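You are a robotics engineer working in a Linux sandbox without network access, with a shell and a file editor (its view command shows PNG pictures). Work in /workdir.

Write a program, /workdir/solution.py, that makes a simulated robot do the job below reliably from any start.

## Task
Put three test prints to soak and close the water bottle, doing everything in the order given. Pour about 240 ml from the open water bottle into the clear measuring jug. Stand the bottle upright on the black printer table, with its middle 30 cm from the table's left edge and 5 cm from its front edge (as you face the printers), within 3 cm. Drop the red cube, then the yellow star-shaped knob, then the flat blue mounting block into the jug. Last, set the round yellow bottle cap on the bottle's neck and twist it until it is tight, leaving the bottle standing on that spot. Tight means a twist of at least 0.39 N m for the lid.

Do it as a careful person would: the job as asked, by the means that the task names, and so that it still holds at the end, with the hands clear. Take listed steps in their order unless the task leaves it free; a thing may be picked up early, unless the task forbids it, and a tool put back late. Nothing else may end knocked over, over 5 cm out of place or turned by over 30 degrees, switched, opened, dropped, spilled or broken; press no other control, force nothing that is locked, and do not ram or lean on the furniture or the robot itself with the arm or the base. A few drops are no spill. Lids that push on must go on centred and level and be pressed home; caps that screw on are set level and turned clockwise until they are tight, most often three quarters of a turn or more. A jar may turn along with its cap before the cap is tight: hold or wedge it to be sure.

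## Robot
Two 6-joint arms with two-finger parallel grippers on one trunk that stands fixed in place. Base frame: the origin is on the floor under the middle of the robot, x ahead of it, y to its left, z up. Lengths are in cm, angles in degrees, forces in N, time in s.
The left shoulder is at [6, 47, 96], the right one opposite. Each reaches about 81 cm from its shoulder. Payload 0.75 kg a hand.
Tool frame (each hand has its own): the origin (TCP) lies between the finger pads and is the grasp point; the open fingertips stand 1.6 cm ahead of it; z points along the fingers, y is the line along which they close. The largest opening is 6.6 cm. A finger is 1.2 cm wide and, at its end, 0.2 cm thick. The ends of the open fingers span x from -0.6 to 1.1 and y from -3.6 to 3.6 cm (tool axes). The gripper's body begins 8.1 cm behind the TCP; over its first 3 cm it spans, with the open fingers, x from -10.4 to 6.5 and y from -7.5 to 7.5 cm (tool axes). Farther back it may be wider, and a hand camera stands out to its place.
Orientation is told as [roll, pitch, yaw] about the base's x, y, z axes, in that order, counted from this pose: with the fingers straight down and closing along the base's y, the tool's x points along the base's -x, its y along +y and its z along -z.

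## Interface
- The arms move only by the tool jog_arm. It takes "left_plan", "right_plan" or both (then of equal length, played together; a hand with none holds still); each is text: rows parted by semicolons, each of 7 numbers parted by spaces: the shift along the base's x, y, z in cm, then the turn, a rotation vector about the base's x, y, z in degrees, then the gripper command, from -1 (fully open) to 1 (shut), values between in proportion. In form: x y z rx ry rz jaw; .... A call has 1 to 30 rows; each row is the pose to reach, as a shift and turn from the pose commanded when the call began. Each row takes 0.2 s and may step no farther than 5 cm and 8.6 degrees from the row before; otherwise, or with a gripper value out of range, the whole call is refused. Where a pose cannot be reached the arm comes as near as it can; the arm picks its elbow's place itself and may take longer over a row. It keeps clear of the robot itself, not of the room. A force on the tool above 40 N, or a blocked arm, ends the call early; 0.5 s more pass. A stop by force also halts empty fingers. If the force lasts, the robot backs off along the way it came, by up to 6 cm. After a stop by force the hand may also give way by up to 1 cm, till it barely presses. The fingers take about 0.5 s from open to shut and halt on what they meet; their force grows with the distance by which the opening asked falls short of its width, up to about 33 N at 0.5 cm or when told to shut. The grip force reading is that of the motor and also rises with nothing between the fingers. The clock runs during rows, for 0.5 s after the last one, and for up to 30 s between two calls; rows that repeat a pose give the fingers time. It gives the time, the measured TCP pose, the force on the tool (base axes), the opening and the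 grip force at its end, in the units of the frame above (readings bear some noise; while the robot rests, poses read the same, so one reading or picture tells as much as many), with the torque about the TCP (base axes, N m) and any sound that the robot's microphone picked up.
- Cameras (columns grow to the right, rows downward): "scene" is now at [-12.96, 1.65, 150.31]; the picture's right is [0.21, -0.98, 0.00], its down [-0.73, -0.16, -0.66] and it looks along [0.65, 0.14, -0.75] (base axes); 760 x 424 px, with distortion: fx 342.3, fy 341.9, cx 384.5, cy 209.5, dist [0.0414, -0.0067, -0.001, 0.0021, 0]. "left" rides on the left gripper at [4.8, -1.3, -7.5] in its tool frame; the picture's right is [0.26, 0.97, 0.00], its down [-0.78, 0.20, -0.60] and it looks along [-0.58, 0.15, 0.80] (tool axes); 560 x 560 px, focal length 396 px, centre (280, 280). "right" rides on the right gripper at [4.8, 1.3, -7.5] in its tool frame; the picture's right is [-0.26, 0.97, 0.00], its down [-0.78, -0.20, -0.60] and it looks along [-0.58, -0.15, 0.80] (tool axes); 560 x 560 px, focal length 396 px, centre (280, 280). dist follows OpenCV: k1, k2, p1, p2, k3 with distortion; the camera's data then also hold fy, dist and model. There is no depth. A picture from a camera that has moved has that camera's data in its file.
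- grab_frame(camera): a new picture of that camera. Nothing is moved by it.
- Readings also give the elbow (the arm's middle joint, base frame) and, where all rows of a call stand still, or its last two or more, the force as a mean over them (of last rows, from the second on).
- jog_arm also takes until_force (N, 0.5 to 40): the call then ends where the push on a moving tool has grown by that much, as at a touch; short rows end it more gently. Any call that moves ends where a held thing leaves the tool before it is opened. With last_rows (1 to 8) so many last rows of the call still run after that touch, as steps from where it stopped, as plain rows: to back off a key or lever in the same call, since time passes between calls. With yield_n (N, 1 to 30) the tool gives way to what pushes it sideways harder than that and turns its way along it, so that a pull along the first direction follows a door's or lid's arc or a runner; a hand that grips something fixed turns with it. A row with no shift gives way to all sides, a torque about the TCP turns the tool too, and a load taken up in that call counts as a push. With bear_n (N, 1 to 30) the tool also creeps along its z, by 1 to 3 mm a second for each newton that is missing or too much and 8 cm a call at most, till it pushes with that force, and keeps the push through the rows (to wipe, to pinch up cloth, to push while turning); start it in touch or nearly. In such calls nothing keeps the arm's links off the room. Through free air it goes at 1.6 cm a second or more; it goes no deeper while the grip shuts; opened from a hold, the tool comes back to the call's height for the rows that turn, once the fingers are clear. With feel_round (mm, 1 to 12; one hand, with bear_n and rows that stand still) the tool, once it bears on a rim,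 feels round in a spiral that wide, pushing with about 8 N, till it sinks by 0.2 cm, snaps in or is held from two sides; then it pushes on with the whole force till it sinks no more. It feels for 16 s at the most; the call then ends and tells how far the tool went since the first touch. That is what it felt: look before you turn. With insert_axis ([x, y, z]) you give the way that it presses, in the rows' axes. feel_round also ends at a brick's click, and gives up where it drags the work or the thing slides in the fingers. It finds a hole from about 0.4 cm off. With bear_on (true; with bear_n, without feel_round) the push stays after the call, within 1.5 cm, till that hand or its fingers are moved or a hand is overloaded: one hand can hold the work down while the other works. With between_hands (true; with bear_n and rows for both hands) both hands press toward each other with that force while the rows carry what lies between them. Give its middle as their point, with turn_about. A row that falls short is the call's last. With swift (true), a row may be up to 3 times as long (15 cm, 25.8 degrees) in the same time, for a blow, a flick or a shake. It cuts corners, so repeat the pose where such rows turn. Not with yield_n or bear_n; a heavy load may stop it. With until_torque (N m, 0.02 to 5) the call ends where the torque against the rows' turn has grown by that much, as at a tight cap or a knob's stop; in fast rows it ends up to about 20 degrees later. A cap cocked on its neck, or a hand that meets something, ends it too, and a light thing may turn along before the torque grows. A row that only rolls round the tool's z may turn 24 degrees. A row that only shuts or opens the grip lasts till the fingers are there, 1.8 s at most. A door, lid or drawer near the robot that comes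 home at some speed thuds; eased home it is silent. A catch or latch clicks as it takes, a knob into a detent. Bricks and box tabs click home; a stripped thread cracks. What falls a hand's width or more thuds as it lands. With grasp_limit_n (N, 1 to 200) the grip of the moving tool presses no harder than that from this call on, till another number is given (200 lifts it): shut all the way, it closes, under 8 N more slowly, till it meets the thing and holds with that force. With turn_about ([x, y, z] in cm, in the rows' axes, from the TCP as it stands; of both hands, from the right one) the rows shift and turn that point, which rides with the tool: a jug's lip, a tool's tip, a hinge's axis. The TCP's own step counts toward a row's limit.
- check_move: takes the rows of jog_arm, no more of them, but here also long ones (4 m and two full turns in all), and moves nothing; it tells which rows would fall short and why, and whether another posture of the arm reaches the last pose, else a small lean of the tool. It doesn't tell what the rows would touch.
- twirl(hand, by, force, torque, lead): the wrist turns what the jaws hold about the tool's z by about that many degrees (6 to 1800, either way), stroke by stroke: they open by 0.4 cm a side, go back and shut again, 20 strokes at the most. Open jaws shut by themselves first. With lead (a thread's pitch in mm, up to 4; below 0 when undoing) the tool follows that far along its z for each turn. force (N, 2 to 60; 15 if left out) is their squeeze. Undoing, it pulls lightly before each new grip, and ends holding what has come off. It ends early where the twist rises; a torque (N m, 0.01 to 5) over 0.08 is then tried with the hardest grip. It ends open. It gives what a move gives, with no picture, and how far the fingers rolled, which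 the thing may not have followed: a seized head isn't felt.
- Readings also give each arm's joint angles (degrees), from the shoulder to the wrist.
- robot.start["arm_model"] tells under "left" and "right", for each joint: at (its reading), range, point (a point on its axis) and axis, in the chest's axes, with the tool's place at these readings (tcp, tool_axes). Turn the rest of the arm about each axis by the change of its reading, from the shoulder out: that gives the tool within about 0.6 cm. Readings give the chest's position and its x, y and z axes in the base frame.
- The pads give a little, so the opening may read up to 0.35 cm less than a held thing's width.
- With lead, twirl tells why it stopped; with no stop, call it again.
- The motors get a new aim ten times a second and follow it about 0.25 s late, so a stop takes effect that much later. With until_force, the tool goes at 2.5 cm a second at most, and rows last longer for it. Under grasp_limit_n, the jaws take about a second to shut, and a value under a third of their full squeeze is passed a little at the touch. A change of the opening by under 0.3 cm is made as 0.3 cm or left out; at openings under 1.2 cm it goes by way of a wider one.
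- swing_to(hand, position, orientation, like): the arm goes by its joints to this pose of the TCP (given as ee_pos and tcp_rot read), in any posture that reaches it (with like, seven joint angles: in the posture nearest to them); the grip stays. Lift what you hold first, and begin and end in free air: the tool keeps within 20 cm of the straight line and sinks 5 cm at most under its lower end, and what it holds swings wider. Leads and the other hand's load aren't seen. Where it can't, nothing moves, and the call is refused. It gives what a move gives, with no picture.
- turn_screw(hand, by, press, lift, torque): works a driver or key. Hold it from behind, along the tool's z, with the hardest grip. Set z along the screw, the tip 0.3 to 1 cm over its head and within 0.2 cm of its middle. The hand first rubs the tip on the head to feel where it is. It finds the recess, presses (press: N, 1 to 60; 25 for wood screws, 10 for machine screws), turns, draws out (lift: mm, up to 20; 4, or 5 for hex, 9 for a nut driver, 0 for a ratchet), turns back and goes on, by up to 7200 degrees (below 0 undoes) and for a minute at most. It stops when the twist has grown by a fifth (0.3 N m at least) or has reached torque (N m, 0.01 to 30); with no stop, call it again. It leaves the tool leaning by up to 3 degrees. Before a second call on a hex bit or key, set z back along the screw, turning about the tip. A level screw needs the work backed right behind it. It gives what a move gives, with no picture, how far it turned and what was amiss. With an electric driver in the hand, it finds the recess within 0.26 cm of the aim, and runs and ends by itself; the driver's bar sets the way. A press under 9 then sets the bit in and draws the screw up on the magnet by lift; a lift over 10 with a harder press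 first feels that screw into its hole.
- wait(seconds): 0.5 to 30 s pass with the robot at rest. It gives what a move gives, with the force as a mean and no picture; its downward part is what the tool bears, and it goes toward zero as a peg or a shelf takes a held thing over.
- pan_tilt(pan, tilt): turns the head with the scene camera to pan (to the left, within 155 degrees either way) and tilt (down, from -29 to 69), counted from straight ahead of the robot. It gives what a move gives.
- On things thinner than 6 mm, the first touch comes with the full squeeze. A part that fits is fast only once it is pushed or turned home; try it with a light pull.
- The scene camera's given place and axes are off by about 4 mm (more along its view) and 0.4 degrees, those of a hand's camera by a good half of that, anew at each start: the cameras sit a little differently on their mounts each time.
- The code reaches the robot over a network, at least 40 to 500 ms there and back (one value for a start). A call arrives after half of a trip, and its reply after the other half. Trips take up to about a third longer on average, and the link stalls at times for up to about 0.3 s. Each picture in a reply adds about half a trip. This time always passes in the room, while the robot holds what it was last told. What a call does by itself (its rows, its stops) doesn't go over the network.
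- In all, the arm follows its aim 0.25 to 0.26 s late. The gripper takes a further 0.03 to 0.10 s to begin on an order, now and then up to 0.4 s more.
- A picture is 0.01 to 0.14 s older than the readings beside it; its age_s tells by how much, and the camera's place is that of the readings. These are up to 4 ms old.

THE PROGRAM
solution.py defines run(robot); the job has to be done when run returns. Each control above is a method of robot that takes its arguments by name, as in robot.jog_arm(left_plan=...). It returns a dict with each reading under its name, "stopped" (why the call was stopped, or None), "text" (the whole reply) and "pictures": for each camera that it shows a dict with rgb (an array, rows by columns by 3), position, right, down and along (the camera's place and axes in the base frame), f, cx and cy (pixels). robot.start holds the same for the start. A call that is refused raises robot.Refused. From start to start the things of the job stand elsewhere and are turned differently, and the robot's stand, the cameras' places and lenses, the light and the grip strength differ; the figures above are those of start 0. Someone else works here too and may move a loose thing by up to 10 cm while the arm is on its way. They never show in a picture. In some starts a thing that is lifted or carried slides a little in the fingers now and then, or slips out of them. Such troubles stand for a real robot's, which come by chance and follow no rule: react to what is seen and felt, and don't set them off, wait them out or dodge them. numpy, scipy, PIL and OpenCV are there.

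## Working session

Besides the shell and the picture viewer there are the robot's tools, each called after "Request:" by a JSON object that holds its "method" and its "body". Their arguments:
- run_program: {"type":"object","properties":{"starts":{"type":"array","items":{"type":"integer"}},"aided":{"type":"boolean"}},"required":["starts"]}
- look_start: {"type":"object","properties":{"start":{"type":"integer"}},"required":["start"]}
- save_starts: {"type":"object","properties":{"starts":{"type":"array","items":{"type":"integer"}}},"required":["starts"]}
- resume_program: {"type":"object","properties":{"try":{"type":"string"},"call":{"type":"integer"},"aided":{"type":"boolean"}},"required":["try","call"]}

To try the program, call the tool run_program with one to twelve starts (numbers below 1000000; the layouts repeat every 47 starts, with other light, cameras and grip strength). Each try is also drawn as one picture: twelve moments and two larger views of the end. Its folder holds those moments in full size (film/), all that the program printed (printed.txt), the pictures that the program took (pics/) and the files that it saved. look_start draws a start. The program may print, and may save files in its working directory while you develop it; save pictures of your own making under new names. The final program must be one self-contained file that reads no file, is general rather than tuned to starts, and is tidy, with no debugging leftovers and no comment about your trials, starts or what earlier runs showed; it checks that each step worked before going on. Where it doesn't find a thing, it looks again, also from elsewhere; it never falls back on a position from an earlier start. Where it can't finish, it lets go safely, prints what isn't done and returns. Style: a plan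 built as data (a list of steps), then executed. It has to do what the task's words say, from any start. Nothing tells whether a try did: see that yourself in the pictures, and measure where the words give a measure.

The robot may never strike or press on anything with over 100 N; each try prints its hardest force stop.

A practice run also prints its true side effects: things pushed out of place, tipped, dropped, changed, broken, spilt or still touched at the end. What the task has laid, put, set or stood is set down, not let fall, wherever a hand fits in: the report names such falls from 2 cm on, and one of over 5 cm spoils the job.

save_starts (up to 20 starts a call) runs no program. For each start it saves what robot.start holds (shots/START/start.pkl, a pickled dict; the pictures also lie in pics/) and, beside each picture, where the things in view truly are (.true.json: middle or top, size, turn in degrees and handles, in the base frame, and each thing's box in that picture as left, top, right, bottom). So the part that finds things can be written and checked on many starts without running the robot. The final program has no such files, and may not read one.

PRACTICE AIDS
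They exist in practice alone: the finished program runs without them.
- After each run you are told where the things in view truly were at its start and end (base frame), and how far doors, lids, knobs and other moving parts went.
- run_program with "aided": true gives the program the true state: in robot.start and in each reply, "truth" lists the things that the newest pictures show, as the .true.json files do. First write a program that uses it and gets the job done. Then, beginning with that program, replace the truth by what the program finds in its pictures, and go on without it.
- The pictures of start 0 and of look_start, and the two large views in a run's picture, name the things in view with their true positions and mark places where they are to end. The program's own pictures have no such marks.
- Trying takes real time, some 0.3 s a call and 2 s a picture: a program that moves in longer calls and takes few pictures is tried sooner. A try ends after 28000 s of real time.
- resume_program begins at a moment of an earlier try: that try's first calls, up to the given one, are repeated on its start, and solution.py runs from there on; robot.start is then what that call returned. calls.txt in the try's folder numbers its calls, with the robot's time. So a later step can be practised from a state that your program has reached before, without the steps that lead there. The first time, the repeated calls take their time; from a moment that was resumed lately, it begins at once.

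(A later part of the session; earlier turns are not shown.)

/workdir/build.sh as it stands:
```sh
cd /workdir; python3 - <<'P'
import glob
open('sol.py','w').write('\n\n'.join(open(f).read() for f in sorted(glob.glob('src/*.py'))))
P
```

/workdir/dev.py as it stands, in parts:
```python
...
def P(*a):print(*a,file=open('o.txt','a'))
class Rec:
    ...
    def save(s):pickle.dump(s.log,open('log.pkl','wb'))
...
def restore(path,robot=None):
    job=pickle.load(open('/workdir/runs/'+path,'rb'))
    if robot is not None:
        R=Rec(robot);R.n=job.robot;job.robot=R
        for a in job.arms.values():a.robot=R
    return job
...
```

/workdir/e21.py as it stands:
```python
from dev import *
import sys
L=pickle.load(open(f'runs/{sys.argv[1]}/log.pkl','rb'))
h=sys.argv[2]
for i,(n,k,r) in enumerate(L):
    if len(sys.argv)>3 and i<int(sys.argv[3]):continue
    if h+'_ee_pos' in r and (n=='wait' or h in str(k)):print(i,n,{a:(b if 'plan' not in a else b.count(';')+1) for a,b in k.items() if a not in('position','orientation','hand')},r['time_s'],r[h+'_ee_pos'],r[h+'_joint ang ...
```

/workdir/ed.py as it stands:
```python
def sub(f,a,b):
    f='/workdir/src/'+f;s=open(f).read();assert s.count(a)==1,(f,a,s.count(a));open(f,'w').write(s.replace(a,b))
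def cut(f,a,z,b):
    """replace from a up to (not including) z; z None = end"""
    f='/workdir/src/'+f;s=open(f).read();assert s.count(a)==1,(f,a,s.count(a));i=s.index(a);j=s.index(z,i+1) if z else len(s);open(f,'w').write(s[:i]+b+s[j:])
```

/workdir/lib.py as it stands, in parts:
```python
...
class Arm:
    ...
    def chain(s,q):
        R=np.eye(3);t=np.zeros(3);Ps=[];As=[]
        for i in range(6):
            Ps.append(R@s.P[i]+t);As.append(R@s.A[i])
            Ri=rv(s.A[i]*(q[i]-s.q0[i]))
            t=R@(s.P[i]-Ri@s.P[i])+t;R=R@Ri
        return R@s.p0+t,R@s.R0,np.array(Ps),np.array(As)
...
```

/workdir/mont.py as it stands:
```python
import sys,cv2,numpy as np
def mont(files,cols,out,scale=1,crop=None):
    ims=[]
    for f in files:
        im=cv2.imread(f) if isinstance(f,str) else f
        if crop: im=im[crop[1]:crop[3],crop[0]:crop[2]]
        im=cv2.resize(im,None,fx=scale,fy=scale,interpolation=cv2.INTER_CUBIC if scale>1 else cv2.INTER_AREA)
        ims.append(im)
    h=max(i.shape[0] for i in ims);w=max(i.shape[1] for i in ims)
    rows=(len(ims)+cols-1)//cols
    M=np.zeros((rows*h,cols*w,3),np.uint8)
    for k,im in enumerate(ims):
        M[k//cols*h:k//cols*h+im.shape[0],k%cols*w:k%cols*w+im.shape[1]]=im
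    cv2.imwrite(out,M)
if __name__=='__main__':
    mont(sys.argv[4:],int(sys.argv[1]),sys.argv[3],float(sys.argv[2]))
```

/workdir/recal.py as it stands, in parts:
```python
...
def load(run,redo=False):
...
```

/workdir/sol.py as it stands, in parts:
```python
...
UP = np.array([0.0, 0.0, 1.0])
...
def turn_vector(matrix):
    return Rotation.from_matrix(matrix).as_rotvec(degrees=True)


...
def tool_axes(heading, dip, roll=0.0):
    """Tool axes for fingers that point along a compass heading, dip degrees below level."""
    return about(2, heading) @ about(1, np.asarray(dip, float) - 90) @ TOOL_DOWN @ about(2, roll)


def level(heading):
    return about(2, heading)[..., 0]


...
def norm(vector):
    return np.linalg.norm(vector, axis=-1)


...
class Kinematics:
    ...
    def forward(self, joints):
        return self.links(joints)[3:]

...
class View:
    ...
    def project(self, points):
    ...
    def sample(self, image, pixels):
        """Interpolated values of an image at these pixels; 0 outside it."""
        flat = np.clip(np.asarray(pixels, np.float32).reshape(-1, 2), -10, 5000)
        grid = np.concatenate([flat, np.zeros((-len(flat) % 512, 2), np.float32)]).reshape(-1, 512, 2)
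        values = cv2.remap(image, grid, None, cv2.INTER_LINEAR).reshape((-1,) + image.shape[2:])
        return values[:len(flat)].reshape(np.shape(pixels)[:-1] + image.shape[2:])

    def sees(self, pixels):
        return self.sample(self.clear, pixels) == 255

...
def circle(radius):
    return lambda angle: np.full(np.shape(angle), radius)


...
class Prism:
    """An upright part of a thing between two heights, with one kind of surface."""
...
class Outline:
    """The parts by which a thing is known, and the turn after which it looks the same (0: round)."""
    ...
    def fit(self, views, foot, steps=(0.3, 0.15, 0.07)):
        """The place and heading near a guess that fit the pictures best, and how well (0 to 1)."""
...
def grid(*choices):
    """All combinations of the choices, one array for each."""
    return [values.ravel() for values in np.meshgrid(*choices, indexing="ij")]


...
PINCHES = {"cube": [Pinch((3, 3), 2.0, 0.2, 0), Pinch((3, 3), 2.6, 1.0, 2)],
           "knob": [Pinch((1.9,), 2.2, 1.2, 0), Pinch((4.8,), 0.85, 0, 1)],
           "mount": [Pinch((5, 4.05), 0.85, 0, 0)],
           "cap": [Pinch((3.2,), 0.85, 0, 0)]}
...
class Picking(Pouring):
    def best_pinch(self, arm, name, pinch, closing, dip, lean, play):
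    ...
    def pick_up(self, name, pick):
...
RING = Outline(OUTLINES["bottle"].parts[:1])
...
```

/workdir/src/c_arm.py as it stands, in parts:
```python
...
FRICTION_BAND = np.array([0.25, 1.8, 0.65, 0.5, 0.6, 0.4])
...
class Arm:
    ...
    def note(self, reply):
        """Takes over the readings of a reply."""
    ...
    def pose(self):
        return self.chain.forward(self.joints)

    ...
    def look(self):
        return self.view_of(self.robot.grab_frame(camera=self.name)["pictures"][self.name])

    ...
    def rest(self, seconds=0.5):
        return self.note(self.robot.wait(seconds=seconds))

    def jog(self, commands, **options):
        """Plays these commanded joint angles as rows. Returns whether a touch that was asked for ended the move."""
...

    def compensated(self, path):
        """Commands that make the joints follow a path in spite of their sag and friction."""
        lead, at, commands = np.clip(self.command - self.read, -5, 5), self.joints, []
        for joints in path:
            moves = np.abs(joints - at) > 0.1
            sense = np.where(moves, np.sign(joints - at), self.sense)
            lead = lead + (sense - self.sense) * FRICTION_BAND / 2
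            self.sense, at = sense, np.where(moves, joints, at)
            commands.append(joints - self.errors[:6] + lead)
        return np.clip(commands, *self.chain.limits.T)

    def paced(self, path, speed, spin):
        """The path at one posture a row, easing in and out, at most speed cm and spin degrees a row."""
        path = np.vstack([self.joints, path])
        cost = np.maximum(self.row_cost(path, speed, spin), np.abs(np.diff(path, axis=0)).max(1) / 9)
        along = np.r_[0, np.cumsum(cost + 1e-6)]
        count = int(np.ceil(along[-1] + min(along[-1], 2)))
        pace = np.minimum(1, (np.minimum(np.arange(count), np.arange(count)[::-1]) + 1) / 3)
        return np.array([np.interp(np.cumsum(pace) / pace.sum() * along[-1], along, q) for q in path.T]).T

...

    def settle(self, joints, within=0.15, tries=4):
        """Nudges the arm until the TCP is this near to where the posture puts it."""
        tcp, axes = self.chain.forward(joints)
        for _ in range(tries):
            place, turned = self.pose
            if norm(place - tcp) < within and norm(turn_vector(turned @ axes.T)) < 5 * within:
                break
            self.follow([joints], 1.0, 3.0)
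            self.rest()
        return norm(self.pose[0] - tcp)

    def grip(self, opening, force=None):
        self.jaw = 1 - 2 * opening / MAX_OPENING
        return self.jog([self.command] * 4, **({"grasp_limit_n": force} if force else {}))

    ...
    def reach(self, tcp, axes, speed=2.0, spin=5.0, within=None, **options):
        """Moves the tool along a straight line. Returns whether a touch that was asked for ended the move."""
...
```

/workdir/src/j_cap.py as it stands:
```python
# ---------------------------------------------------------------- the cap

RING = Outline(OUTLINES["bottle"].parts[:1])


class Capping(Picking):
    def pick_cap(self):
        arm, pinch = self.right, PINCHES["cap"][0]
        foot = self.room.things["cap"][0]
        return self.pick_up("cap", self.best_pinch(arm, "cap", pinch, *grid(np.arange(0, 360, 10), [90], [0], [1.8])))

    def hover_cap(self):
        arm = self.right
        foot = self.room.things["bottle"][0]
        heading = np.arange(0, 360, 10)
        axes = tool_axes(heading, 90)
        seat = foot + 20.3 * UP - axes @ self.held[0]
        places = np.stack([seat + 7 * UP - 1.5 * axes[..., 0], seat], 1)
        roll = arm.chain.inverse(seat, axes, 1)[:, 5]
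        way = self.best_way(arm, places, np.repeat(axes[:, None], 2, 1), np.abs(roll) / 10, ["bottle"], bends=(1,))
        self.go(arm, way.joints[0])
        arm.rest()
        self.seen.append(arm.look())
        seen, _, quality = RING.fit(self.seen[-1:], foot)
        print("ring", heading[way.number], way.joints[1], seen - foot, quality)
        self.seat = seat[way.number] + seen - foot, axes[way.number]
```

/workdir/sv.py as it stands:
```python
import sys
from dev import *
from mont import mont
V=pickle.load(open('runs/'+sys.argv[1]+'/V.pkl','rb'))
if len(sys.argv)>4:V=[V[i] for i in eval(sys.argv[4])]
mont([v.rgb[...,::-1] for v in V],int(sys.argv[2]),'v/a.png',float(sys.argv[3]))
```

```bash
cd /workdir; cat runs/022_start2/o.txt | cut -c1-400 | grep -v '^left_\|^right_\|^chest\|^head'; python3 sv.py 022_start2 4 0.65 [0,2,4,6,1,3,5,7]
```

```text
above [-0.03  0.17  1.83] [ 0.54 -0.05  0.21] 3.04 [-7.8 -8.6 -0.9] [-0.34  0.15 -0.02] L [-3.7 13.3  6.7] [-0.16 -0.21  0.03] 1.4580935158993773
   truth {'name': 'water bottle', 'centre': [35.3, -10.0, 86.7], 'yaw': -175.0, 'tilt': 1, 'foot_top_z': [76.0, 97.4]}
   truth {'name': 'lid', 'centre': [35.2, -9.7, 98.7], 'yaw': -50.0, 'tilt': 1, 'foot_top_z': [98.0, 99.4]}
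.5 [0.08 0.07 1.11] [ 0.63 -0.69 -0.05] 3.04 [ 8.2 11.7 19.4] [-0.38  0.2   0.03] L [-3.7 13.3  6.7] [-0.16 -0.21  0.03] 1.7523040070119684
   truth {'name': 'water bottle', 'centre': [35.4, -10.0, 86.7], 'yaw': -175.0, 'tilt': 1, 'foot_top_z': [76.0, 97.4]}
   truth {'name': 'lid', 'centre': [35.3, -9.8, 98.0], 'yaw': -50.0, 'tilt': 2, 'foot_top_z': [97.3, 98.7]}
.1 [ 0.07 -0.    1.03] [ 0.84 -0.9  -0.03] 3.04 [-1.6 -1.6 18.7] [-0.15 -0.41 -0.06] L [-3.7 13.3  6.7] [-0.16 -0.21  0.03] 1.7110071719060098
   truth {'name': 'water bottle', 'centre': [35.4, -10.0, 86.7], 'yaw': -175.0, 'tilt': 0, 'foot_top_z': [76.0, 97.3]}
   truth {'name': 'lid', 'centre': [35.3, -9.9, 97.9], 'yaw': -50.0, 'tilt': 2, 'foot_top_z': [97.2, 98.7]}
-.3 [-0.02  0.05  0.52] [ 1.05 -0.54 -0.01] 3.15 [ 1.6  3.1 24.2] [-0.62 -0.01  0.01] L [-3.7 13.3  6.7] [-0.16 -0.21  0.03] 1.595789205356298
   truth {'name': 'water bottle', 'centre': [35.3, -10.1, 86.6], 'yaw': -175.0, 'tilt': 0, 'foot_top_z': [76.0, 97.3]}
   truth {'name': 'lid', 'centre': [35.1, -9.8, 97.7], 'yaw': -51.0, 'tilt': 12, 'foot_top_z': [96.7, 98.6]}
state 185 t 353.6
STOP 186 twirl the grip shut on nothing
time_s: 356.4
twirled [-0.05 -0.18 -1.41] [-0.95  1.14 -0.02] 2.71 [-1.1 -1.4 -0.7] [ 0.05  0.06 -0.03] L [ 0.5 -3.4 -0.9] [-0.01 -0.07 -0.01] 1.4196683347324033
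   truth {'name': 'water bottle', 'centre': [35.3, -10.0, 86.7], 'yaw': -174.0, 'tilt': 0, 'foot_top_z': [76.0, 97.4]}
   truth {'name': 'lid', 'centre': [35.2, -10.0, 97.3], 'yaw': -52.0, 'tilt': 0, 'foot_top_z': [96.6, 98.0]}
STOP 190 twirl the twist at the wrist rose to the torque asked for
time_s: 386.9
twirled [-0.44  0.19 -1.42] [  -1.85   -0.19 -124.88] 4.2 [2.  1.2 0.6] [ 0.    0.1  -0.05] L [-0.1  0.3 -0.5] [-0.16 -0.22 -0.03] 126.8415562546659
   truth {'name': 'water bottle', 'centre': [34.9, -9.7, 86.7], 'yaw': 177.0, 'tilt': 1, 'foot_top_z': [76.0, 97.4]}
   truth {'name': 'lid', 'centre': [34.8, -9.6, 97.1], 'yaw': 38.0, 'tilt': 1, 'foot_top_z': [96.4, 97.7]}
```

View /workdir/v/a.png

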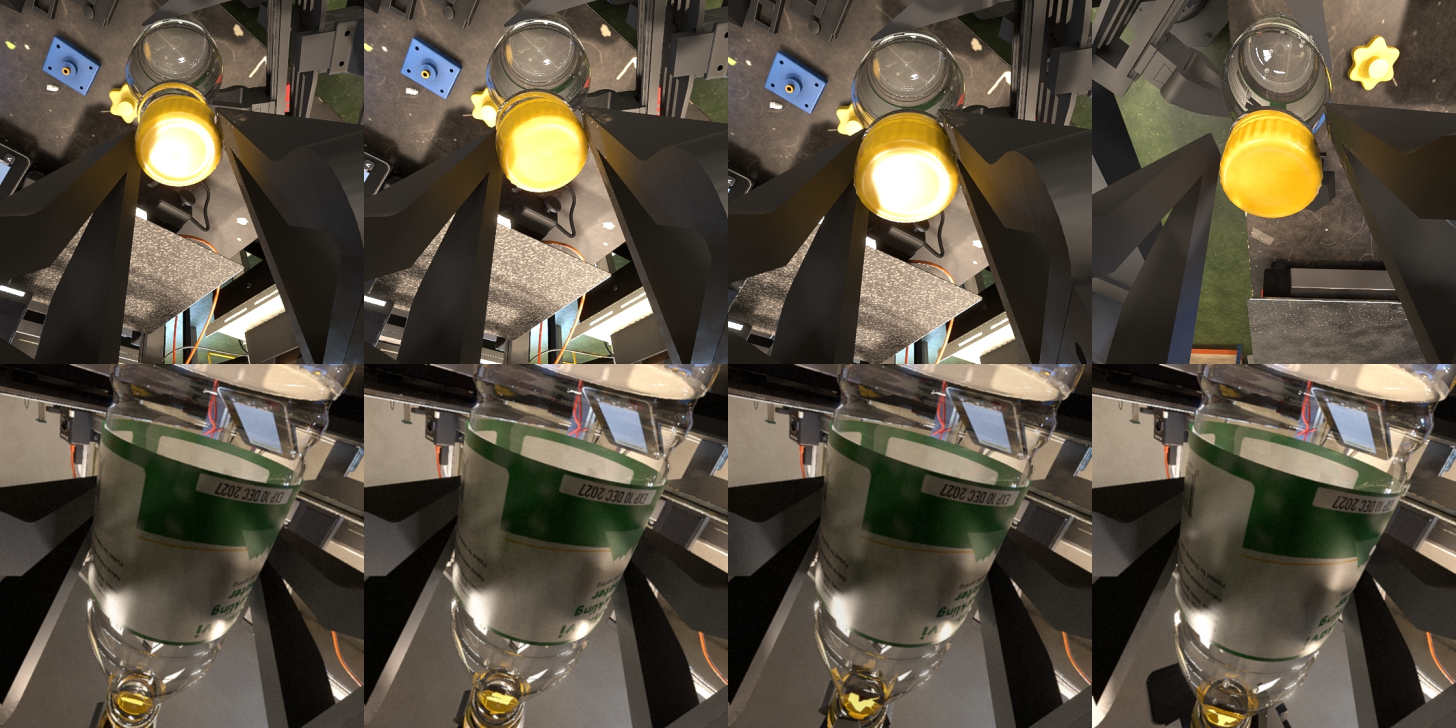

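```bash
cd /workdir; python3 - <<'E'
import pickle
L=pickle.load(open('runs/022_start2/log.pkl','rb'))
for n,k,r in L:
    if n=='twirl':
        print([x for x in r.keys() if not x.startswith(('left','right'))]);print('\n'.join(l for l in r['text'].split('\n') if not l.startswith(('left_','chest','head'))));print([t for t in r['truth'] if t['name'] in('lid','water bottle')])
E
python3 e21.py 022_start2 right | cut -c1-170; tail -12 runs/022_start2/calls.txt | cut -c1-200
```

```text
['stopped', 'text', 'time_s', 'chest position', 'chest axes', 'head pan, tilt', 'fingers rolled', 'strokes', 'truth']
time_s: 356.4
right_ee_pos: [35.07, -9.99, 96.66]
right_tcp_rot: [1.5, 1.5, 45.3]
right_contact_force: [-1.1, -1.4, -0.7]
right_mean force: [-1.08, -2.21, 5.59]
right_wrist_torque: [0.05, 0.06, -0.03]
right_width: 2.71
right_finger_force: 15.7
right_joint angles: [51.2, 24.4, 0.0, 73.7, 1.6, 83.3, 5.7]
right_elbow: [17.2, -33.1, 120.91]
fingers rolled: 0.0
strokes: 0
stopped: the grip shut on nothing
[{'name': 'water bottle', 'centre': [35.3, -10.0, 86.7], 'size': [6.4, 6.4, 21.3], 'yaw': -174.0, 'tilt': 0, 'foot_top_z': [76.0, 97.4]}, {'name': 'lid', 'centre': [35.2, -10.0, 97.3], 'size': [3.2, 3.2, 1.3], 'yaw': -52.0, 'tilt': 0, 'foot_top_z': [96.6, 98.0]}]
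['stopped', 'text', 'time_s', 'chest position', 'chest axes', 'head pan, tilt', 'fingers rolled', 'strokes', 'truth']
time_s: 386.9
right_ee_pos: [34.68, -9.62, 96.65]
right_tcp_rot: [-2.2, 0.5, -79.6]
right_contact_force: [2.0, 1.2, 0.6]
right_mean force: [1.42, 1.63, 0.72]
right_wrist_torque: [0.0, 0.1, -0.05]
right_width: 4.2
right_finger_force: 0.1
right_joint angles: [51.7, 24.5, 0.0, 73.6, 1.9, 83.1, 131.0]
right_elbow: [17.1, -32.99, 120.8]
fingers rolled: 289.0
strokes: 4
stopped: the twist at the wrist rose to the torque asked for
[{'name': 'water bottle', 'centre': [34.9, -9.7, 86.7], 'size': [6.4, 6.4, 21.3], 'yaw': 177.0, 'tilt': 1, 'foot_top_z': [76.0, 97.4]}, {'name': 'lid', 'centre': [34.8, -9.6, 97.1], 'size': [3.2, 3.2, 1.3], 'yaw': 38.0, 'tilt': 1, 'foot_top_z': [96.4, 97.7]}]
1 jog_arm {'right_plan': 9} 332.7 [35.4, -9.73, 99.36] [51.3, 23.7, 0.0, 69.6, 1.1, 86.8, 5.8] 3.04 [14.9, 17.6, 2.9] 
2 wait {'seconds': 0.5} 334.0 [35.39, -9.74, 99.36] [51.3, 23.7, 0.0, 69.6, 1.1, 86.7, 5.8] 3.04 [14.4, 17.4, 2.6] 
3 jog_arm {'right_plan': 1} 335.1 [35.07, -9.81, 99.62] [51.4, 23.3, 0.0, 69.8, 1.4, 87.2, 5.9] 3.04 [13.7, 17.1, 2.5] 
4 wait {'seconds': 0.5} 336.4 [35.03, -9.82, 99.64] [51.4, 23.2, 0.0, 69.9, 1.5, 87.2, 5.9] 3.04 [13.1, 15.3, 1.4] 
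5 jog_arm {'right_plan': 1} 337.4 [35.02, -9.7, 99.69] [51.4, 22.9, 0.0, 70.3, 1.7, 86.5, 5.5] 3.04 [15.2, 18.5, 2.9] 
6 wait {'seconds': 0.5} 338.7 [35.03, -9.7, 99.71] [51.4, 22.9, 0.0, 70.3, 1.7, 86.4, 5.5] 3.04 [12.3, 16.0, 3.0] 
7 jog_arm {'right_plan': 1} 339.8 [35.11, -9.96, 99.9] [51.4, 22.8, 0.0, 70.0, 1.0, 87.2, 6.0] 3.04 [-9.8, -13.1, -5.8] 
8 wait {'seconds': 0.5} 341.1 [35.13, -9.95, 99.91] [51.4, 22.9, 0.0, 69.9, 1.0, 87.2, 6.0] 3.04 [-8.6, -10.7, -4.7] 
9 jog_arm {'right_plan': 1} 342.1 [35.07, -9.75, 99.91] [51.4, 22.9, 0.0, 69.9, 1.5, 86.9, 5.6] 3.04 [-9.4, -10.7, -2.2] 
10 wait {'seconds': 0.5} 343.5 [35.09, -9.65, 99.91] [51.4, 22.9, 0.0, 69.8, 1.7, 86.7, 5.6] 3.04 [-7.8, -8.6, -0.9] 
14 jog_arm {'right_plan': 9} 347.5 [35.2, -9.75, 99.18] [51.4, 22.7, 0.0, 71.6, 1.2, 84.8, 5.9] 3.04 [8.2, 11.7, 19.4] 
16 jog_arm {'right_plan': 8} 350.5 [35.19, -9.82, 99.1] [51.4, 22.3, 0.0, 72.3, 1.2, 84.1, 5.9] 3.04 [-1.6, -1.6, 18.7] 
18 jog_arm {'right_plan': 9} 353.6 [35.1, -9.77, 98.6] [51.3, 22.4, 0.0, 73.2, 1.6, 83.2, 5.7] 3.15 [1.6, 3.1, 24.2] 
22 twirl {'by': 720, 'force': 15, 'torque': 0.6, 'lead': 3} 356.4 [35.07, -9.99, 96.66] [51.2, 24.4, 0.0, 73.7, 1.6, 83.3, 5.7] 2.71 [-1.1, -1.4, -0.7] the grip shut on n
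26 twirl {'by': 720, 'force': 15, 'torque': 0.6, 'lead': 3} 386.9 [34.68, -9.62, 96.65] [51.7, 24.5, 0.0, 73.6, 1.9, 83.1, 131.0] 4.2 [2.0, 1.2, 0.6] the twist at the wri
182 353.6 s jog_arm
183 353.9 s grab_frame
184 354.4 s grab_frame
185 354.9 s grab_frame
186 356.4 s twirl
187 356.7 s grab_frame
188 357.2 s grab_frame
189 357.7 s grab_frame
190 386.9 s twirl
191 387.3 s grab_frame
192 387.7 s grab_frame
193 388.2 s grab_frame
```

```bash
cd /workdir; python3 - <<'E'
from ed import *
cut('c_arm.py','    def compensated(self','    def paced','''    def compensated(self, path, share=1.0):
        """Commands that make the joints follow a path in spite of their sag and a share of their friction."""
        lead, at, commands = np.clip(self.command - self.read, -5, 5), self.joints, []
        for joints in path:
            moves = np.abs(joints - at) > 0.1
            sense = np.where(moves, np.sign(joints - at), self.sense)
            lead = lead + share * (sense - self.sense) * FRICTION_BAND / 2
            self.sense, at = sense, np.where(moves, joints, at)
            commands.append(joints - self.errors[:6] + lead)
        return np.clip(commands, *self.chain.limits.T)

''')
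cut('c_arm.py','    def settle(self','    def grip','''    def settle(self, joints, within=0.15, tries=6):
        """Nudges the arm until the TCP is this near to where the posture puts it."""
        tcp, axes = self.chain.forward(joints)
        for _ in range(tries):
            place, turned = self.pose
            print("      settle", place - tcp, self.joints - joints)
            if norm(place - tcp) < within and norm(turn_vector(turned @ axes.T)) < 8 * within:
                break
            self.jog(np.repeat(self.compensated([joints], 0.4), 3, 0))

''')
E
sh build.sh; cat > solution.py <<'E'
import sys
sys.path.insert(0,'/workdir')
from dev import *
def run(robot):
    J=restore('021_start2/state164.pkl',robot);J.seen=[];a=J.right;R=J.robot
    def st(t):
        r=R.log[-1][2];c=[x for x in r['truth'] if x['name']=='lid'][0];b=[x for x in r['truth'] if x['name']=='water bottle'][0]
        P(t,a.pose[0]-seat,a.opening,a.force,'cap',np.array(c['centre'])-b['centre'],c['tilt'],b['tilt'])
    try:
        seat,ax=J.seat;seat=seat+ax[:,1]*J.held[0][1]
        for off in [(0,0),(.2,0),(0,.25),(-.25,0),(0,-.3)]:
            a.reach(seat+[*off,1.4],ax,.5,within=.08);st('above')
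            r=a.note(R.jog_arm(right_plan=';'.join([f'0 0 0 0 0 0 {a.jaw}']*3),bear_n=5,feel_round=4));P({k:v for k,v in r.items() if not k.startswith(('left','right','chest','head','text','truth','pic'))})
            st('felt');J.seen.append(a.look())
            a.command=a.read.copy()
            a.reach(a.pose[0]+2*UP,a.pose[1],.5);st('up')
    finally:pickle.dump(J.seen,open('V.pkl','wb'));J.robot.save()
E
```

```text
(no output)
```

Request:
{"method": "resume_program", "body": {"try": "021_start2", "call": 164, "aided": true}}

```text
start 2: the program ran to its end; ended at 462 s after 50 calls; force stops 0; side effects: water bottle is still touched; water bottle/cap is still touched; picture: runs/023_start2/film.png
truly, at the start (base frame, cm): water bottle middle [43.4, -3.1, 86.6], turned 163.0 degrees; measuring jug middle [37.0, 14.5, 83.2], turned -7.0 degrees; printer table top [40.0, 3.0, 76.0], turned -90.0 degrees; printed cube middle [32.6, 3.4, 77.5], turned 98.0 degrees; printed knob middle [44.0, -11.0, 77.3], turned -90.0 degrees; printed mount middle [44.0, -18.0, 77.0], turned -90.0 degrees; lid middle [33.0, -4.0, 76.6], turned -90.0 degrees; belt tension knob middle [48.7, 1.0, 81.6], turned to 150.0 degrees (shut 0.0, open 180.0); printed bracket middle [35.1, -18.8, 77.0], turned 2.0 degrees; blue mount brass insert middle [44.0, -18.0, 78.3], slid to -0.0 (shut 0.0, open 0.6); printed fan cover middle [39.3, -26.3, 77.3], turned -85.0 degrees; data cable middle [51.8, 2.2, 78.5]; filament scrap middle [47.7, -19.1, 76.2], turned -70.0 degrees
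truly, at the end (base frame, cm): water bottle middle [35.2, -10.0, 86.8], turned -173.0 degrees; measuring jug middle [37.0, 14.5, 83.2], turned -7.0 degrees; printer table top [40.0, 3.0, 76.0], turned -90.0 degrees; printed cube middle [32.6, 3.4, 77.5], turned 98.0 degrees; printed knob middle [44.0, -11.0, 77.3], turned -90.0 degrees; printed mount middle [44.0, -18.0, 77.0], turned -90.0 degrees; lid middle [35.3, -9.7, 98.8], turned -51.0 degrees; printed bracket middle [35.1, -18.8, 77.0], turned 2.0 degrees; blue mount brass insert middle [44.0, -18.0, 78.3], slid to -0.0 (shut 0.0, open 0.6); filament scrap middle [47.7, -19.1, 76.2], turned -70.0 degrees; belt tension knob middle [48.7, 1.0, 81.6], turned to 150.0 degrees (shut 0.0, open 180.0); printed fan cover middle [39.3, -26.3, 77.3], turned -85.0 degrees; filament scrap middle [52.8, -2.0, 76.3], turned -20.0 degrees; data cable middle [51.8, 2.2, 78.5]; small printer print key middle [57.5, -19.7, 79.6], slid to -0.0 (shut 0.0, open 0.2); small printer heat key middle [57.4, -21.8, 79.6], slid to -0.0 (shut 0.0, open 0.2)
truly, parts that move: belt tension knob turns from 0 (shut) to 180 (open) degrees: 150 at the start, 150 to 150 on the way, 150 at the end; blue mount brass insert slides from 0 (shut) to 6 (open) mm: -0 at the start, -0 to -0 on the way, -0 at the end; small printer print key slides from 0 (shut) to 2 (open) mm: -0 at the start, -0 to -0 on the way, -0 at the end; small printer heat key slides from 0 (shut) to 2 (open) mm: -0 at the start, -0 to -0 on the way, -0 at the end; small printer park key slides from 0 (shut) to 2 (open) mm: -0 at the start, -0 to -0 on the way, -0 at the end
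```

```bash
cd /workdir; cat runs/023_start2/o.txt | cut -c1-300
```

```text
      settle [ 0.23  0.01 -0.29] [-0.08  0.6  -0.39 -0.33  0.1  -0.07]
      settle [-0.04  0.04 -0.03] [-0.03 -0.1   0.21  0.23 -0.26  0.03]
above [-0.04  0.04  1.37] 3.04 [15.6 17.3  3. ] cap [-0.1  0.2 11.5] 1 1
STOP 168 jog_arm stopped in row 3 (right hand): it sank and bears again, or is held from two sides; the commanded pose is now the measured one
{'stopped': 'stopped in row 3 (right hand): it sank and bears again, or is held from two sides; the commanded pose is now the measured one', 'time_s': 349.6, 'the right tool went since the first touch': [0.01, -0.62, -0.69], 'stopped in row 3 (right hand)': 'it sank and bears again, or is held from 
felt [ 0.   -0.6   0.46] 3.04 [-0.5 -0.2  1.9] cap [ 0.  -0.2 10.6] 1 1
up [-0.01 -0.58  2.32] 3.04 [-6.5 -6.5 -6.7] cap [ 0.1 -0.1 12.4] 1 1
      settle [ 0.26 -0.19 -0.29] [-0.17  0.32  0.05 -0.53 -0.03 -0.25]
      settle [ 0.09 -0.05 -0.28] [-0.07  0.3   0.07 -0.13 -0.07 -0.18]
      settle [-0.05  0.06 -0.17] [-0.03  0.31 -0.17  0.28  0.2   0.35]
      settle [ 0.03  0.12 -0.17] [-0.    0.31 -0.16  0.15 -0.1   0.08]
      settle [ 0.1   0.03 -0.15] [ 0.07  0.29 -0.17 -0.35 -0.01 -0.02]
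      settle [-0.08  0.08 -0.3 ] [ 0.1   0.27  0.15  0.07 -0.15 -0.11]
above [ 0.07 -0.01  1.14] 3.04 [ 4.6  6.3 -3.2] cap [ 0.1  0.3 11.3] 2 1
STOP 179 jog_arm stopped in row 3 (right hand): it sank and bears again, or is held from two sides; the commanded pose is now the measured one
{'stopped': 'stopped in row 3 (right hand): it sank and bears again, or is held from two sides; the commanded pose is now the measured one', 'time_s': 377.5, 'the right tool went since the first touch': [0.04, -0.58, -0.64], 'stopped in row 3 (right hand)': 'it sank and bears again, or is held from 
felt [ 0.21 -0.52  0.42] 3.04 [ 0.6 -0.2  1.7] cap [ 0.1 -0.2 10.6] 1 1
up [ 0.17 -0.54  1.86] 3.04 [-4.2 -6.  -7.6] cap [ 0.2 -0.2 12. ] 1 1
      settle [ 0.23 -0.13 -0.33] [-0.14  0.3   0.16 -0.44 -0.24 -0.22]
      settle [-0.17  0.15 -0.14] [ 0.28  0.33 -0.25 -0.02  0.29  0.18]
      settle [-0.12  0.12 -0.13] [ 0.21  0.35 -0.29 -0.02  0.31  0.11]
      settle [ 0.07 -0.02 -0.12] [-0.08  0.36 -0.34 -0.02  0.35 -0.18]
      settle [ 0.16  0.06 -0.27] [-0.13  0.33  0.01  0.04 -0.37  0.05]
      settle [ 0.06 -0.02 -0.29] [-0.06  0.29  0.1  -0.03 -0.12  0.13]
above [-0.07  0.19  1.2 ] 3.04 [-0.4 -1.5 -8. ] cap [-0.1  0.5 11.4] 2 2
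{'stopped': None, 'time_s': 409.9, 'the right tool went since the first touch': [0.38, -0.16, -0.09]}
felt [0.37 0.22 1.01] 3.04 [ 6.  15.6 15.3] cap [ 0.4  0.6 11.3] 2 1
up [ 0.63 -0.76  1.99] 3.04 [ -9.9 -11.5  -6. ] cap [ 0.6 -0.5 12.2] 3 1
      settle [ 0.72 -0.39 -0.3 ] [-0.54  0.49 -0.18 -1.04 -0.14  0.51]
      settle [-0.14  0.26 -0.31] [ 0.24  0.64 -0.41  0.19  0.21  0.02]
      settle [-0.14  0.24 -0.3 ] [ 0.23  0.61 -0.37  0.19  0.21 -0.1 ]
      settle [-0.12  0.15 -0.34] [ 0.1   0.4   0.01  0.28 -0.07 -0.33]
      settle [-0.13  0.01 -0.31] [ 0.09  0.16  0.36  0.08 -0.16  0.16]
      settle [ 0.12 -0.36 -0.2 ] [-0.27  0.1   0.23 -0.28  0.37  0.13]
above [-0.21 -0.15  1.25] 3.04 [ 2.4  2.1 -3.7] cap [-0.3  0.1 11.5] 4 0
STOP 201 jog_arm stopped in row 3 (right hand): it sank and bears again, or is held from two sides; the commanded pose is now the measured one
{'stopped': 'stopped in row 3 (right hand): it sank and bears again, or is held from two sides; the commanded pose is now the measured one', 'time_s': 432.6, 'the right tool went since the first touch': [0.03, -0.32, -0.66], 'stopped in row 3 (right hand)': 'it sank and bears again, or is held from 
felt [-0.01 -0.2   0.35] 3.04 [ 0.4 -1.2  1.1] cap [ 0.   0.  10.6] 0 0
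up [-0.12 -0.33  1.97] 3.04 [-6.5 -8.2 -7.6] cap [ 0.   0.  12.3] 0 0
      settle [ 0.04 -0.05 -0.35] [-0.02  0.18  0.39 -0.14 -0.38 -0.03]
      settle [ 0.03 -0.05 -0.22] [-0.03  0.35 -0.12 -0.11  0.25  0.27]
      settle [ 0.06 -0.01 -0.21] [-0.02  0.38 -0.19 -0.12  0.19  0.27]
      settle [ 0.06 -0.   -0.2 ] [-0.05  0.39 -0.23 -0.02  0.21 -0.07]
      settle [ 0.08  0.1  -0.35] [ 0.02  0.31  0.18 -0.06 -0.51 -0.21]
      settle [-0.08  0.06 -0.32] [ 0.01  0.24  0.22  0.27 -0.21 -0.23]
above [-0.01 -0.42  1.27] 3.04 [ 0.7 -0.5 -6.9] cap [ 0.1 -0.2 11.5] 3 0
STOP 212 jog_arm stopped in row 3 (right hand): it sank and bears again, or is held from two sides; the commanded pose is now the measured one
{'stopped': 'stopped in row 3 (right hand): it sank and bears again, or is held from two sides; the commanded pose is now the measured one', 'time_s': 459.0, 'the right tool went since the first touch': [0.11, 0.53, -0.69], 'stopped in row 3 (right hand)': 'it sank and bears again, or is held from t
felt [0.2  0.23 0.33] 3.04 [10.6 12.5 11.4] cap [ 0.2  0.2 10.6] 1 2
up [0.12 0.22 1.81] 3.04 [-6.3 -6.6 -7.7] cap [ 0.1  0.3 12. ] 1 1
```

```bash
cd /workdir; cat > e24.py <<'E'
from dev import *
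from mont import mont
J=restore('021_start2/state164.pkl');v=pickle.load(open('runs/021_start2/V.pkl','rb'))[3]
f,_,q=RING.fit([v],J.room.things['bottle'][0]);print(f,q)
c=v.project(f+20.5*UP).astype(int);S=6;R=70
def crop(im):return cv2.resize(im[c[1]-R:c[1]+R,c[0]-R:c[0]+R],None,fx=S,fy=S,interpolation=cv2.INTER_CUBIC)
a=crop(v.rgb[...,::-1]);b=a.copy()
for r,h,col in[(1.6,19.9,(255,0,0)),(1.6,19.55,(255,0,255)),(1.3,21.3,(0,255,0))]:
    p=(v.project(f+h*UP+r*level(np.arange(0,361,5)))-c+R+.5)*S
    for x in p:cv2.circle(b,tuple(x.astype(int)),2,col,-1)
mont([a,b],2,'v/a.png',.9)
E
python3 e24.py
```

```text
[35.03 -9.99 75.96] 0.2713225483894348
```

View /workdir/v/a.png

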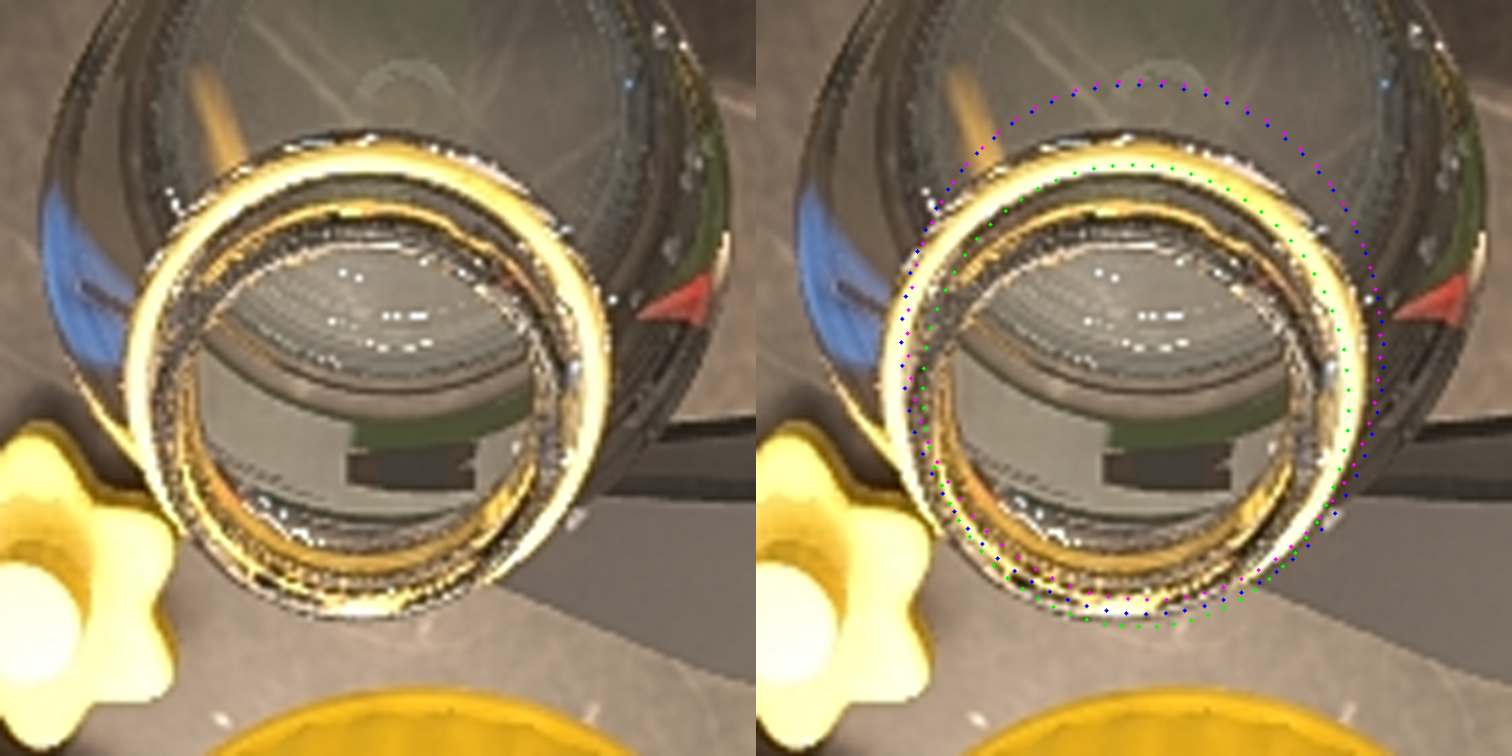

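```bash
cd /workdir; cat > e24.py <<'E'
from dev import *
from mont import mont
J=restore('021_start2/state164.pkl');V=pickle.load(open('runs/021_start2/V.pkl','rb'));v=V[3]
f=np.array([35.03,-9.99,75.96]);print(v.place-f,v.axes,v.project(f+20.5*UP))
def top(v,f,h,S=100,R=2.5):
    g=np.stack(np.meshgrid(np.arange(R,-R,-1/S),np.arange(R,-R,-1/S),[h],indexing='ij'),-1)[:,:,0]+f
    im=v.sample(v.rgb,v.project(g))[...,::-1].copy()
    for r in(1.3,1.6):
        for a in range(0,360,6):cv2.circle(im,(int(R*S+r*S*np.cos(np.radians(a))),int(R*S+r*S*np.sin(np.radians(a)))),1,(255,0,0),-1)
    return im
ims=[top(v,f,19.8),top(v,f,21.3)]
b=restore('015_start2/state55.pkl');fb=b.room.things['bottle'][0]
for i in (2,9,10,11,12,13):
    w=b.views[i]
    if w.sees(w.project(fb+20*UP)):ims.append(top(w,fb,19.8));print(i,w.place-fb-20*UP)
mont(ims[:6],3,'v/a.png',.9)
E
python3 e24.py
```

```text
[-2.45 -1.13 35.45] [[-0.58  0.66  0.48]
 [ 0.82  0.47  0.33]
 [-0.01  0.58 -0.81]] [267.73  91.56]
2 [-4.07  4.5  18.51]
9 [ -9.47 -31.84  14.25]
11 [ -7.07 -17.24  15.76]
12 [-13.15   6.21  21.77]
13 [-17.22  -9.16  16.37]
```

View /workdir/v/a.png

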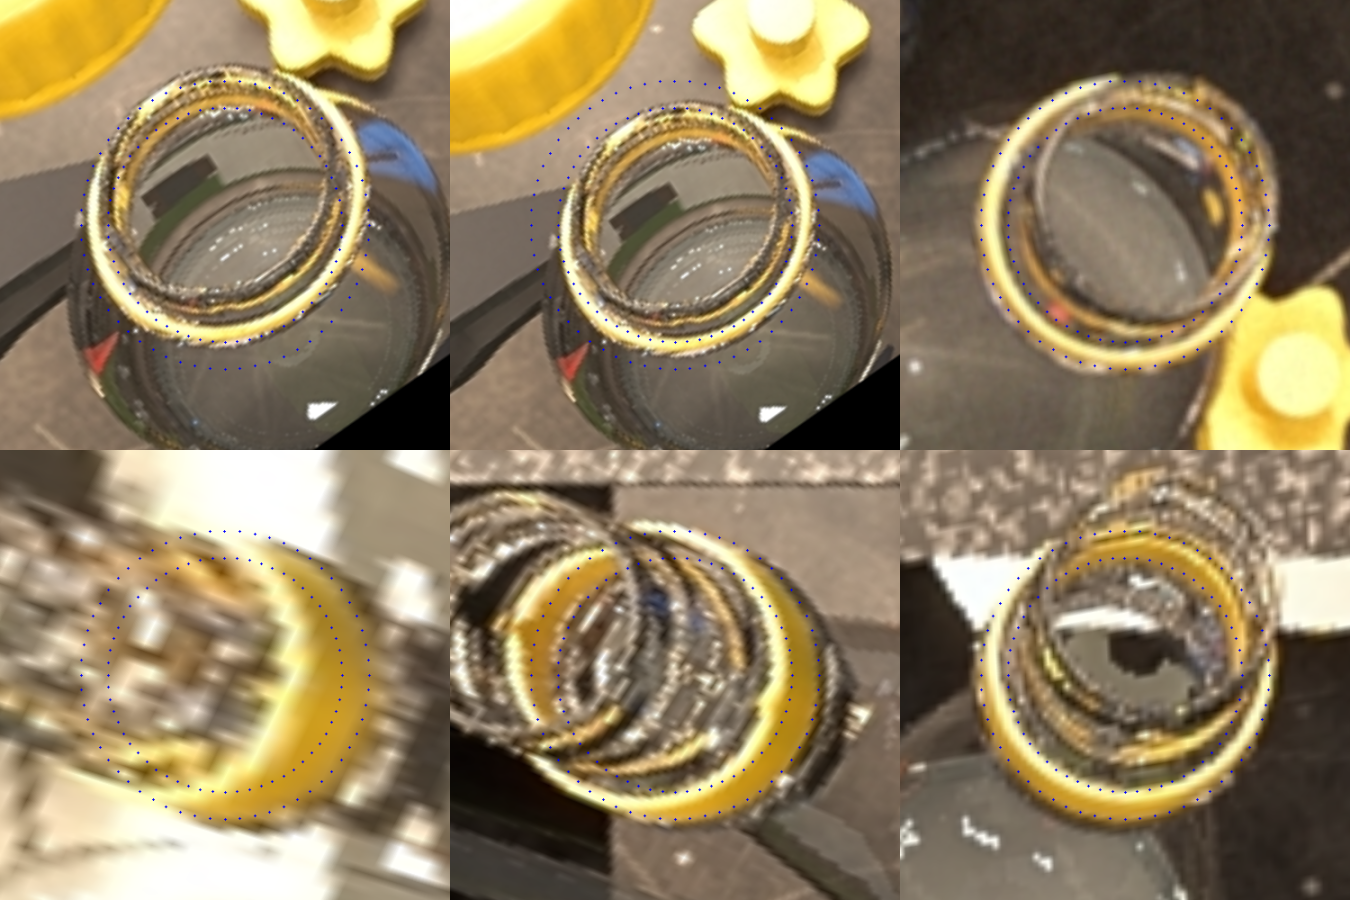

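```bash
cd /workdir; python3 - <<'E'
from ed import *
cut('c_arm.py','    def settle(self','    def grip','''    def settle(self, joints, within=0.15, tries=6):
        """Nudges the arm until the TCP is this near to where the posture puts it; its height counts half."""
        tcp, axes = self.chain.forward(joints)
        for _ in range(tries):
            place, turned = self.pose
            if norm((place - tcp) * [1, 1, 0.5]) < within and norm(turn_vector(turned @ axes.T)) < 8 * within:
                break
            self.jog(np.repeat(self.compensated([joints], np.array([0.5, 1, 0.5, 0.4, 0.4, 0.4])), 3, 0))

    def bear(self, **options):
        """Stands still and lets the robot feel its way along the fingers. Returns why it ended."""
        reply = self.note(self.robot.jog_arm(**{self.name + "_plan": ";".join([f"0 0 0 0 0 0 {self.jaw:.3f}"] * 3)}, **options))
        self.command, self.sense = self.read.copy(), np.zeros(6)
        return reply["stopped"]

''')
cut('j_cap.py','RING =',None,'''RING = Outline([Prism("pale yellow", circle(1.62), 19.6, 19.9)])
CAP_SEAT = 20.6


class Capping(Picking):
    def pick_cap(self):
        arm, pinch = self.right, PINCHES["cap"][0]
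        return self.pick_up("cap", self.best_pinch(arm, "cap", pinch, *grid(np.arange(0, 360, 10), [90], [0], [1.8])))

    def cap_poses(self, neck, heading):
        """Poses with the camera straight above the neck, and with the held cap on its seat."""
        turns = np.stack([tool_axes(heading, 100), tool_axes(heading, 90)], -3)
        places = [neck + 34.5 * UP - turns[..., 0, :, :] @ self.right.mount[0],
                  neck + CAP_SEAT * UP - turns[..., 1, :, :] @ (self.held[0] * [1, 0, 1])]
        return np.stack(places, -2), turns
''')
E
sh build.sh; cat > solution.py <<'E'
import sys
sys.path.insert(0,'/workdir')
from dev import *
def run(robot):
    J=restore('021_start2/state164.pkl',robot);J.seen=[];a=J.right;R=J.robot
    def st(t):
        r=R.log[-1][2];c=[x for x in r['truth'] if x['name']=='lid'][0];b=[x for x in r['truth'] if x['name']=='water bottle'][0]
        P(t,a.pose[0]-seat,a.opening,a.force,'cap',np.array(c['centre'])-b['centre'],c['tilt'],b['tilt'],b['centre'])
    try:
        J.left.grip(6.6);J.left.grip(0,6);P(J.left.opening)
        foot=J.room.things['bottle'][0]
        for k,w in enumerate([2,2,3,3,5,5]):
            pl,tu=J.cap_poses(foot,50+10*k);a.reach(pl[0],tu[0],1.);a.rest();J.seen.append(a.look())
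            f,_,q=RING.fit(J.seen[-1:],foot);P('ring',f,q,J.seen[-1].place-f)
            pl,tu=J.cap_poses(f,50+10*k);seat,ax=pl[1],tu[1]
            a.reach(seat+1.2*UP,ax,.7,within=.1);st('above')
            s=a.bear(bear_n=4,feel_round=w);P(w,R.log[-1][2].get('the right tool went since the first touch'),bool(s),R.log[-1][2]['time_s']-R.log[-2][2]['time_s'])
            st('felt')
            a.reach(a.pose[0]+2*UP,a.pose[1],.5)
    finally:pickle.dump(J.seen,open('V.pkl','wb'));J.robot.save()
E
```

```text
(no output)
```

Request:
{"method": "resume_program", "body": {"try": "021_start2", "call": 164, "aided": true}}

```text
start 2: the program ran to its end; ended at 504 s after 52 calls; force stops 0; side effects: water bottle is still touched; water bottle/cap is still touched; picture: runs/024_start2/film.png
truly, at the start (base frame, cm): water bottle middle [43.4, -3.1, 86.6], turned 163.0 degrees; measuring jug middle [37.0, 14.5, 83.2], turned -7.0 degrees; printer table top [40.0, 3.0, 76.0], turned -90.0 degrees; printed cube middle [32.6, 3.4, 77.5], turned 98.0 degrees; printed knob middle [44.0, -11.0, 77.3], turned -90.0 degrees; printed mount middle [44.0, -18.0, 77.0], turned -90.0 degrees; lid middle [33.0, -4.0, 76.6], turned -90.0 degrees; belt tension knob middle [48.7, 1.0, 81.6], turned to 150.0 degrees (shut 0.0, open 180.0); printed bracket middle [35.1, -18.8, 77.0], turned 2.0 degrees; blue mount brass insert middle [44.0, -18.0, 78.3], slid to -0.0 (shut 0.0, open 0.6); printed fan cover middle [39.3, -26.3, 77.3], turned -85.0 degrees; data cable middle [51.8, 2.2, 78.5]; filament scrap middle [47.7, -19.1, 76.2], turned -70.0 degrees
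truly, at the end (base frame, cm): water bottle middle [35.1, -9.4, 86.7], turned -174.0 degrees; measuring jug middle [37.0, 14.5, 83.2], turned -7.0 degrees; printer table top [40.0, 3.0, 76.0], turned -90.0 degrees; printed cube middle [32.6, 3.4, 77.5], turned 98.0 degrees; printed knob middle [44.0, -11.0, 77.3], turned -90.0 degrees; printed mount middle [44.0, -18.0, 77.0], turned -90.0 degrees; lid middle [35.4, -9.6, 99.0], turned 0.0 degrees; printed bracket middle [35.1, -18.8, 77.0], turned 2.0 degrees; belt tension knob middle [48.7, 1.0, 81.6], turned to 150.0 degrees (shut 0.0, open 180.0); printed fan cover middle [39.3, -26.3, 77.3], turned -85.0 degrees; filament scrap middle [52.8, -2.0, 76.3], turned -20.0 degrees; data cable middle [51.8, 2.2, 78.5]; small printer print key middle [57.5, -19.7, 79.6], slid to -0.0 (shut 0.0, open 0.2); small printer heat key middle [57.4, -21.8, 79.6], slid to -0.0 (shut 0.0, open 0.2); small printer park key middle [57.3, -23.9, 79.6], slid to -0.0 (shut 0.0, open 0.2); filament scrap middle [55.2, -26.1, 76.5], turned -10.0 degrees
truly, parts that move: belt tension knob turns from 0 (shut) to 180 (open) degrees: 150 at the start, 150 to 150 on the way, 150 at the end; blue mount brass insert slides from 0 (shut) to 6 (open) mm: -0 at the start, -0 to -0 on the way, -0 at the end; small printer print key slides from 0 (shut) to 2 (open) mm: -0 at the start, -0 to -0 on the way, -0 at the end; small printer heat key slides from 0 (shut) to 2 (open) mm: -0 at the start, -0 to -0 on the way, -0 at the end; small printer park key slides from 0 (shut) to 2 (open) mm: -0 at the start, -0 to -0 on the way, -0 at the end
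```

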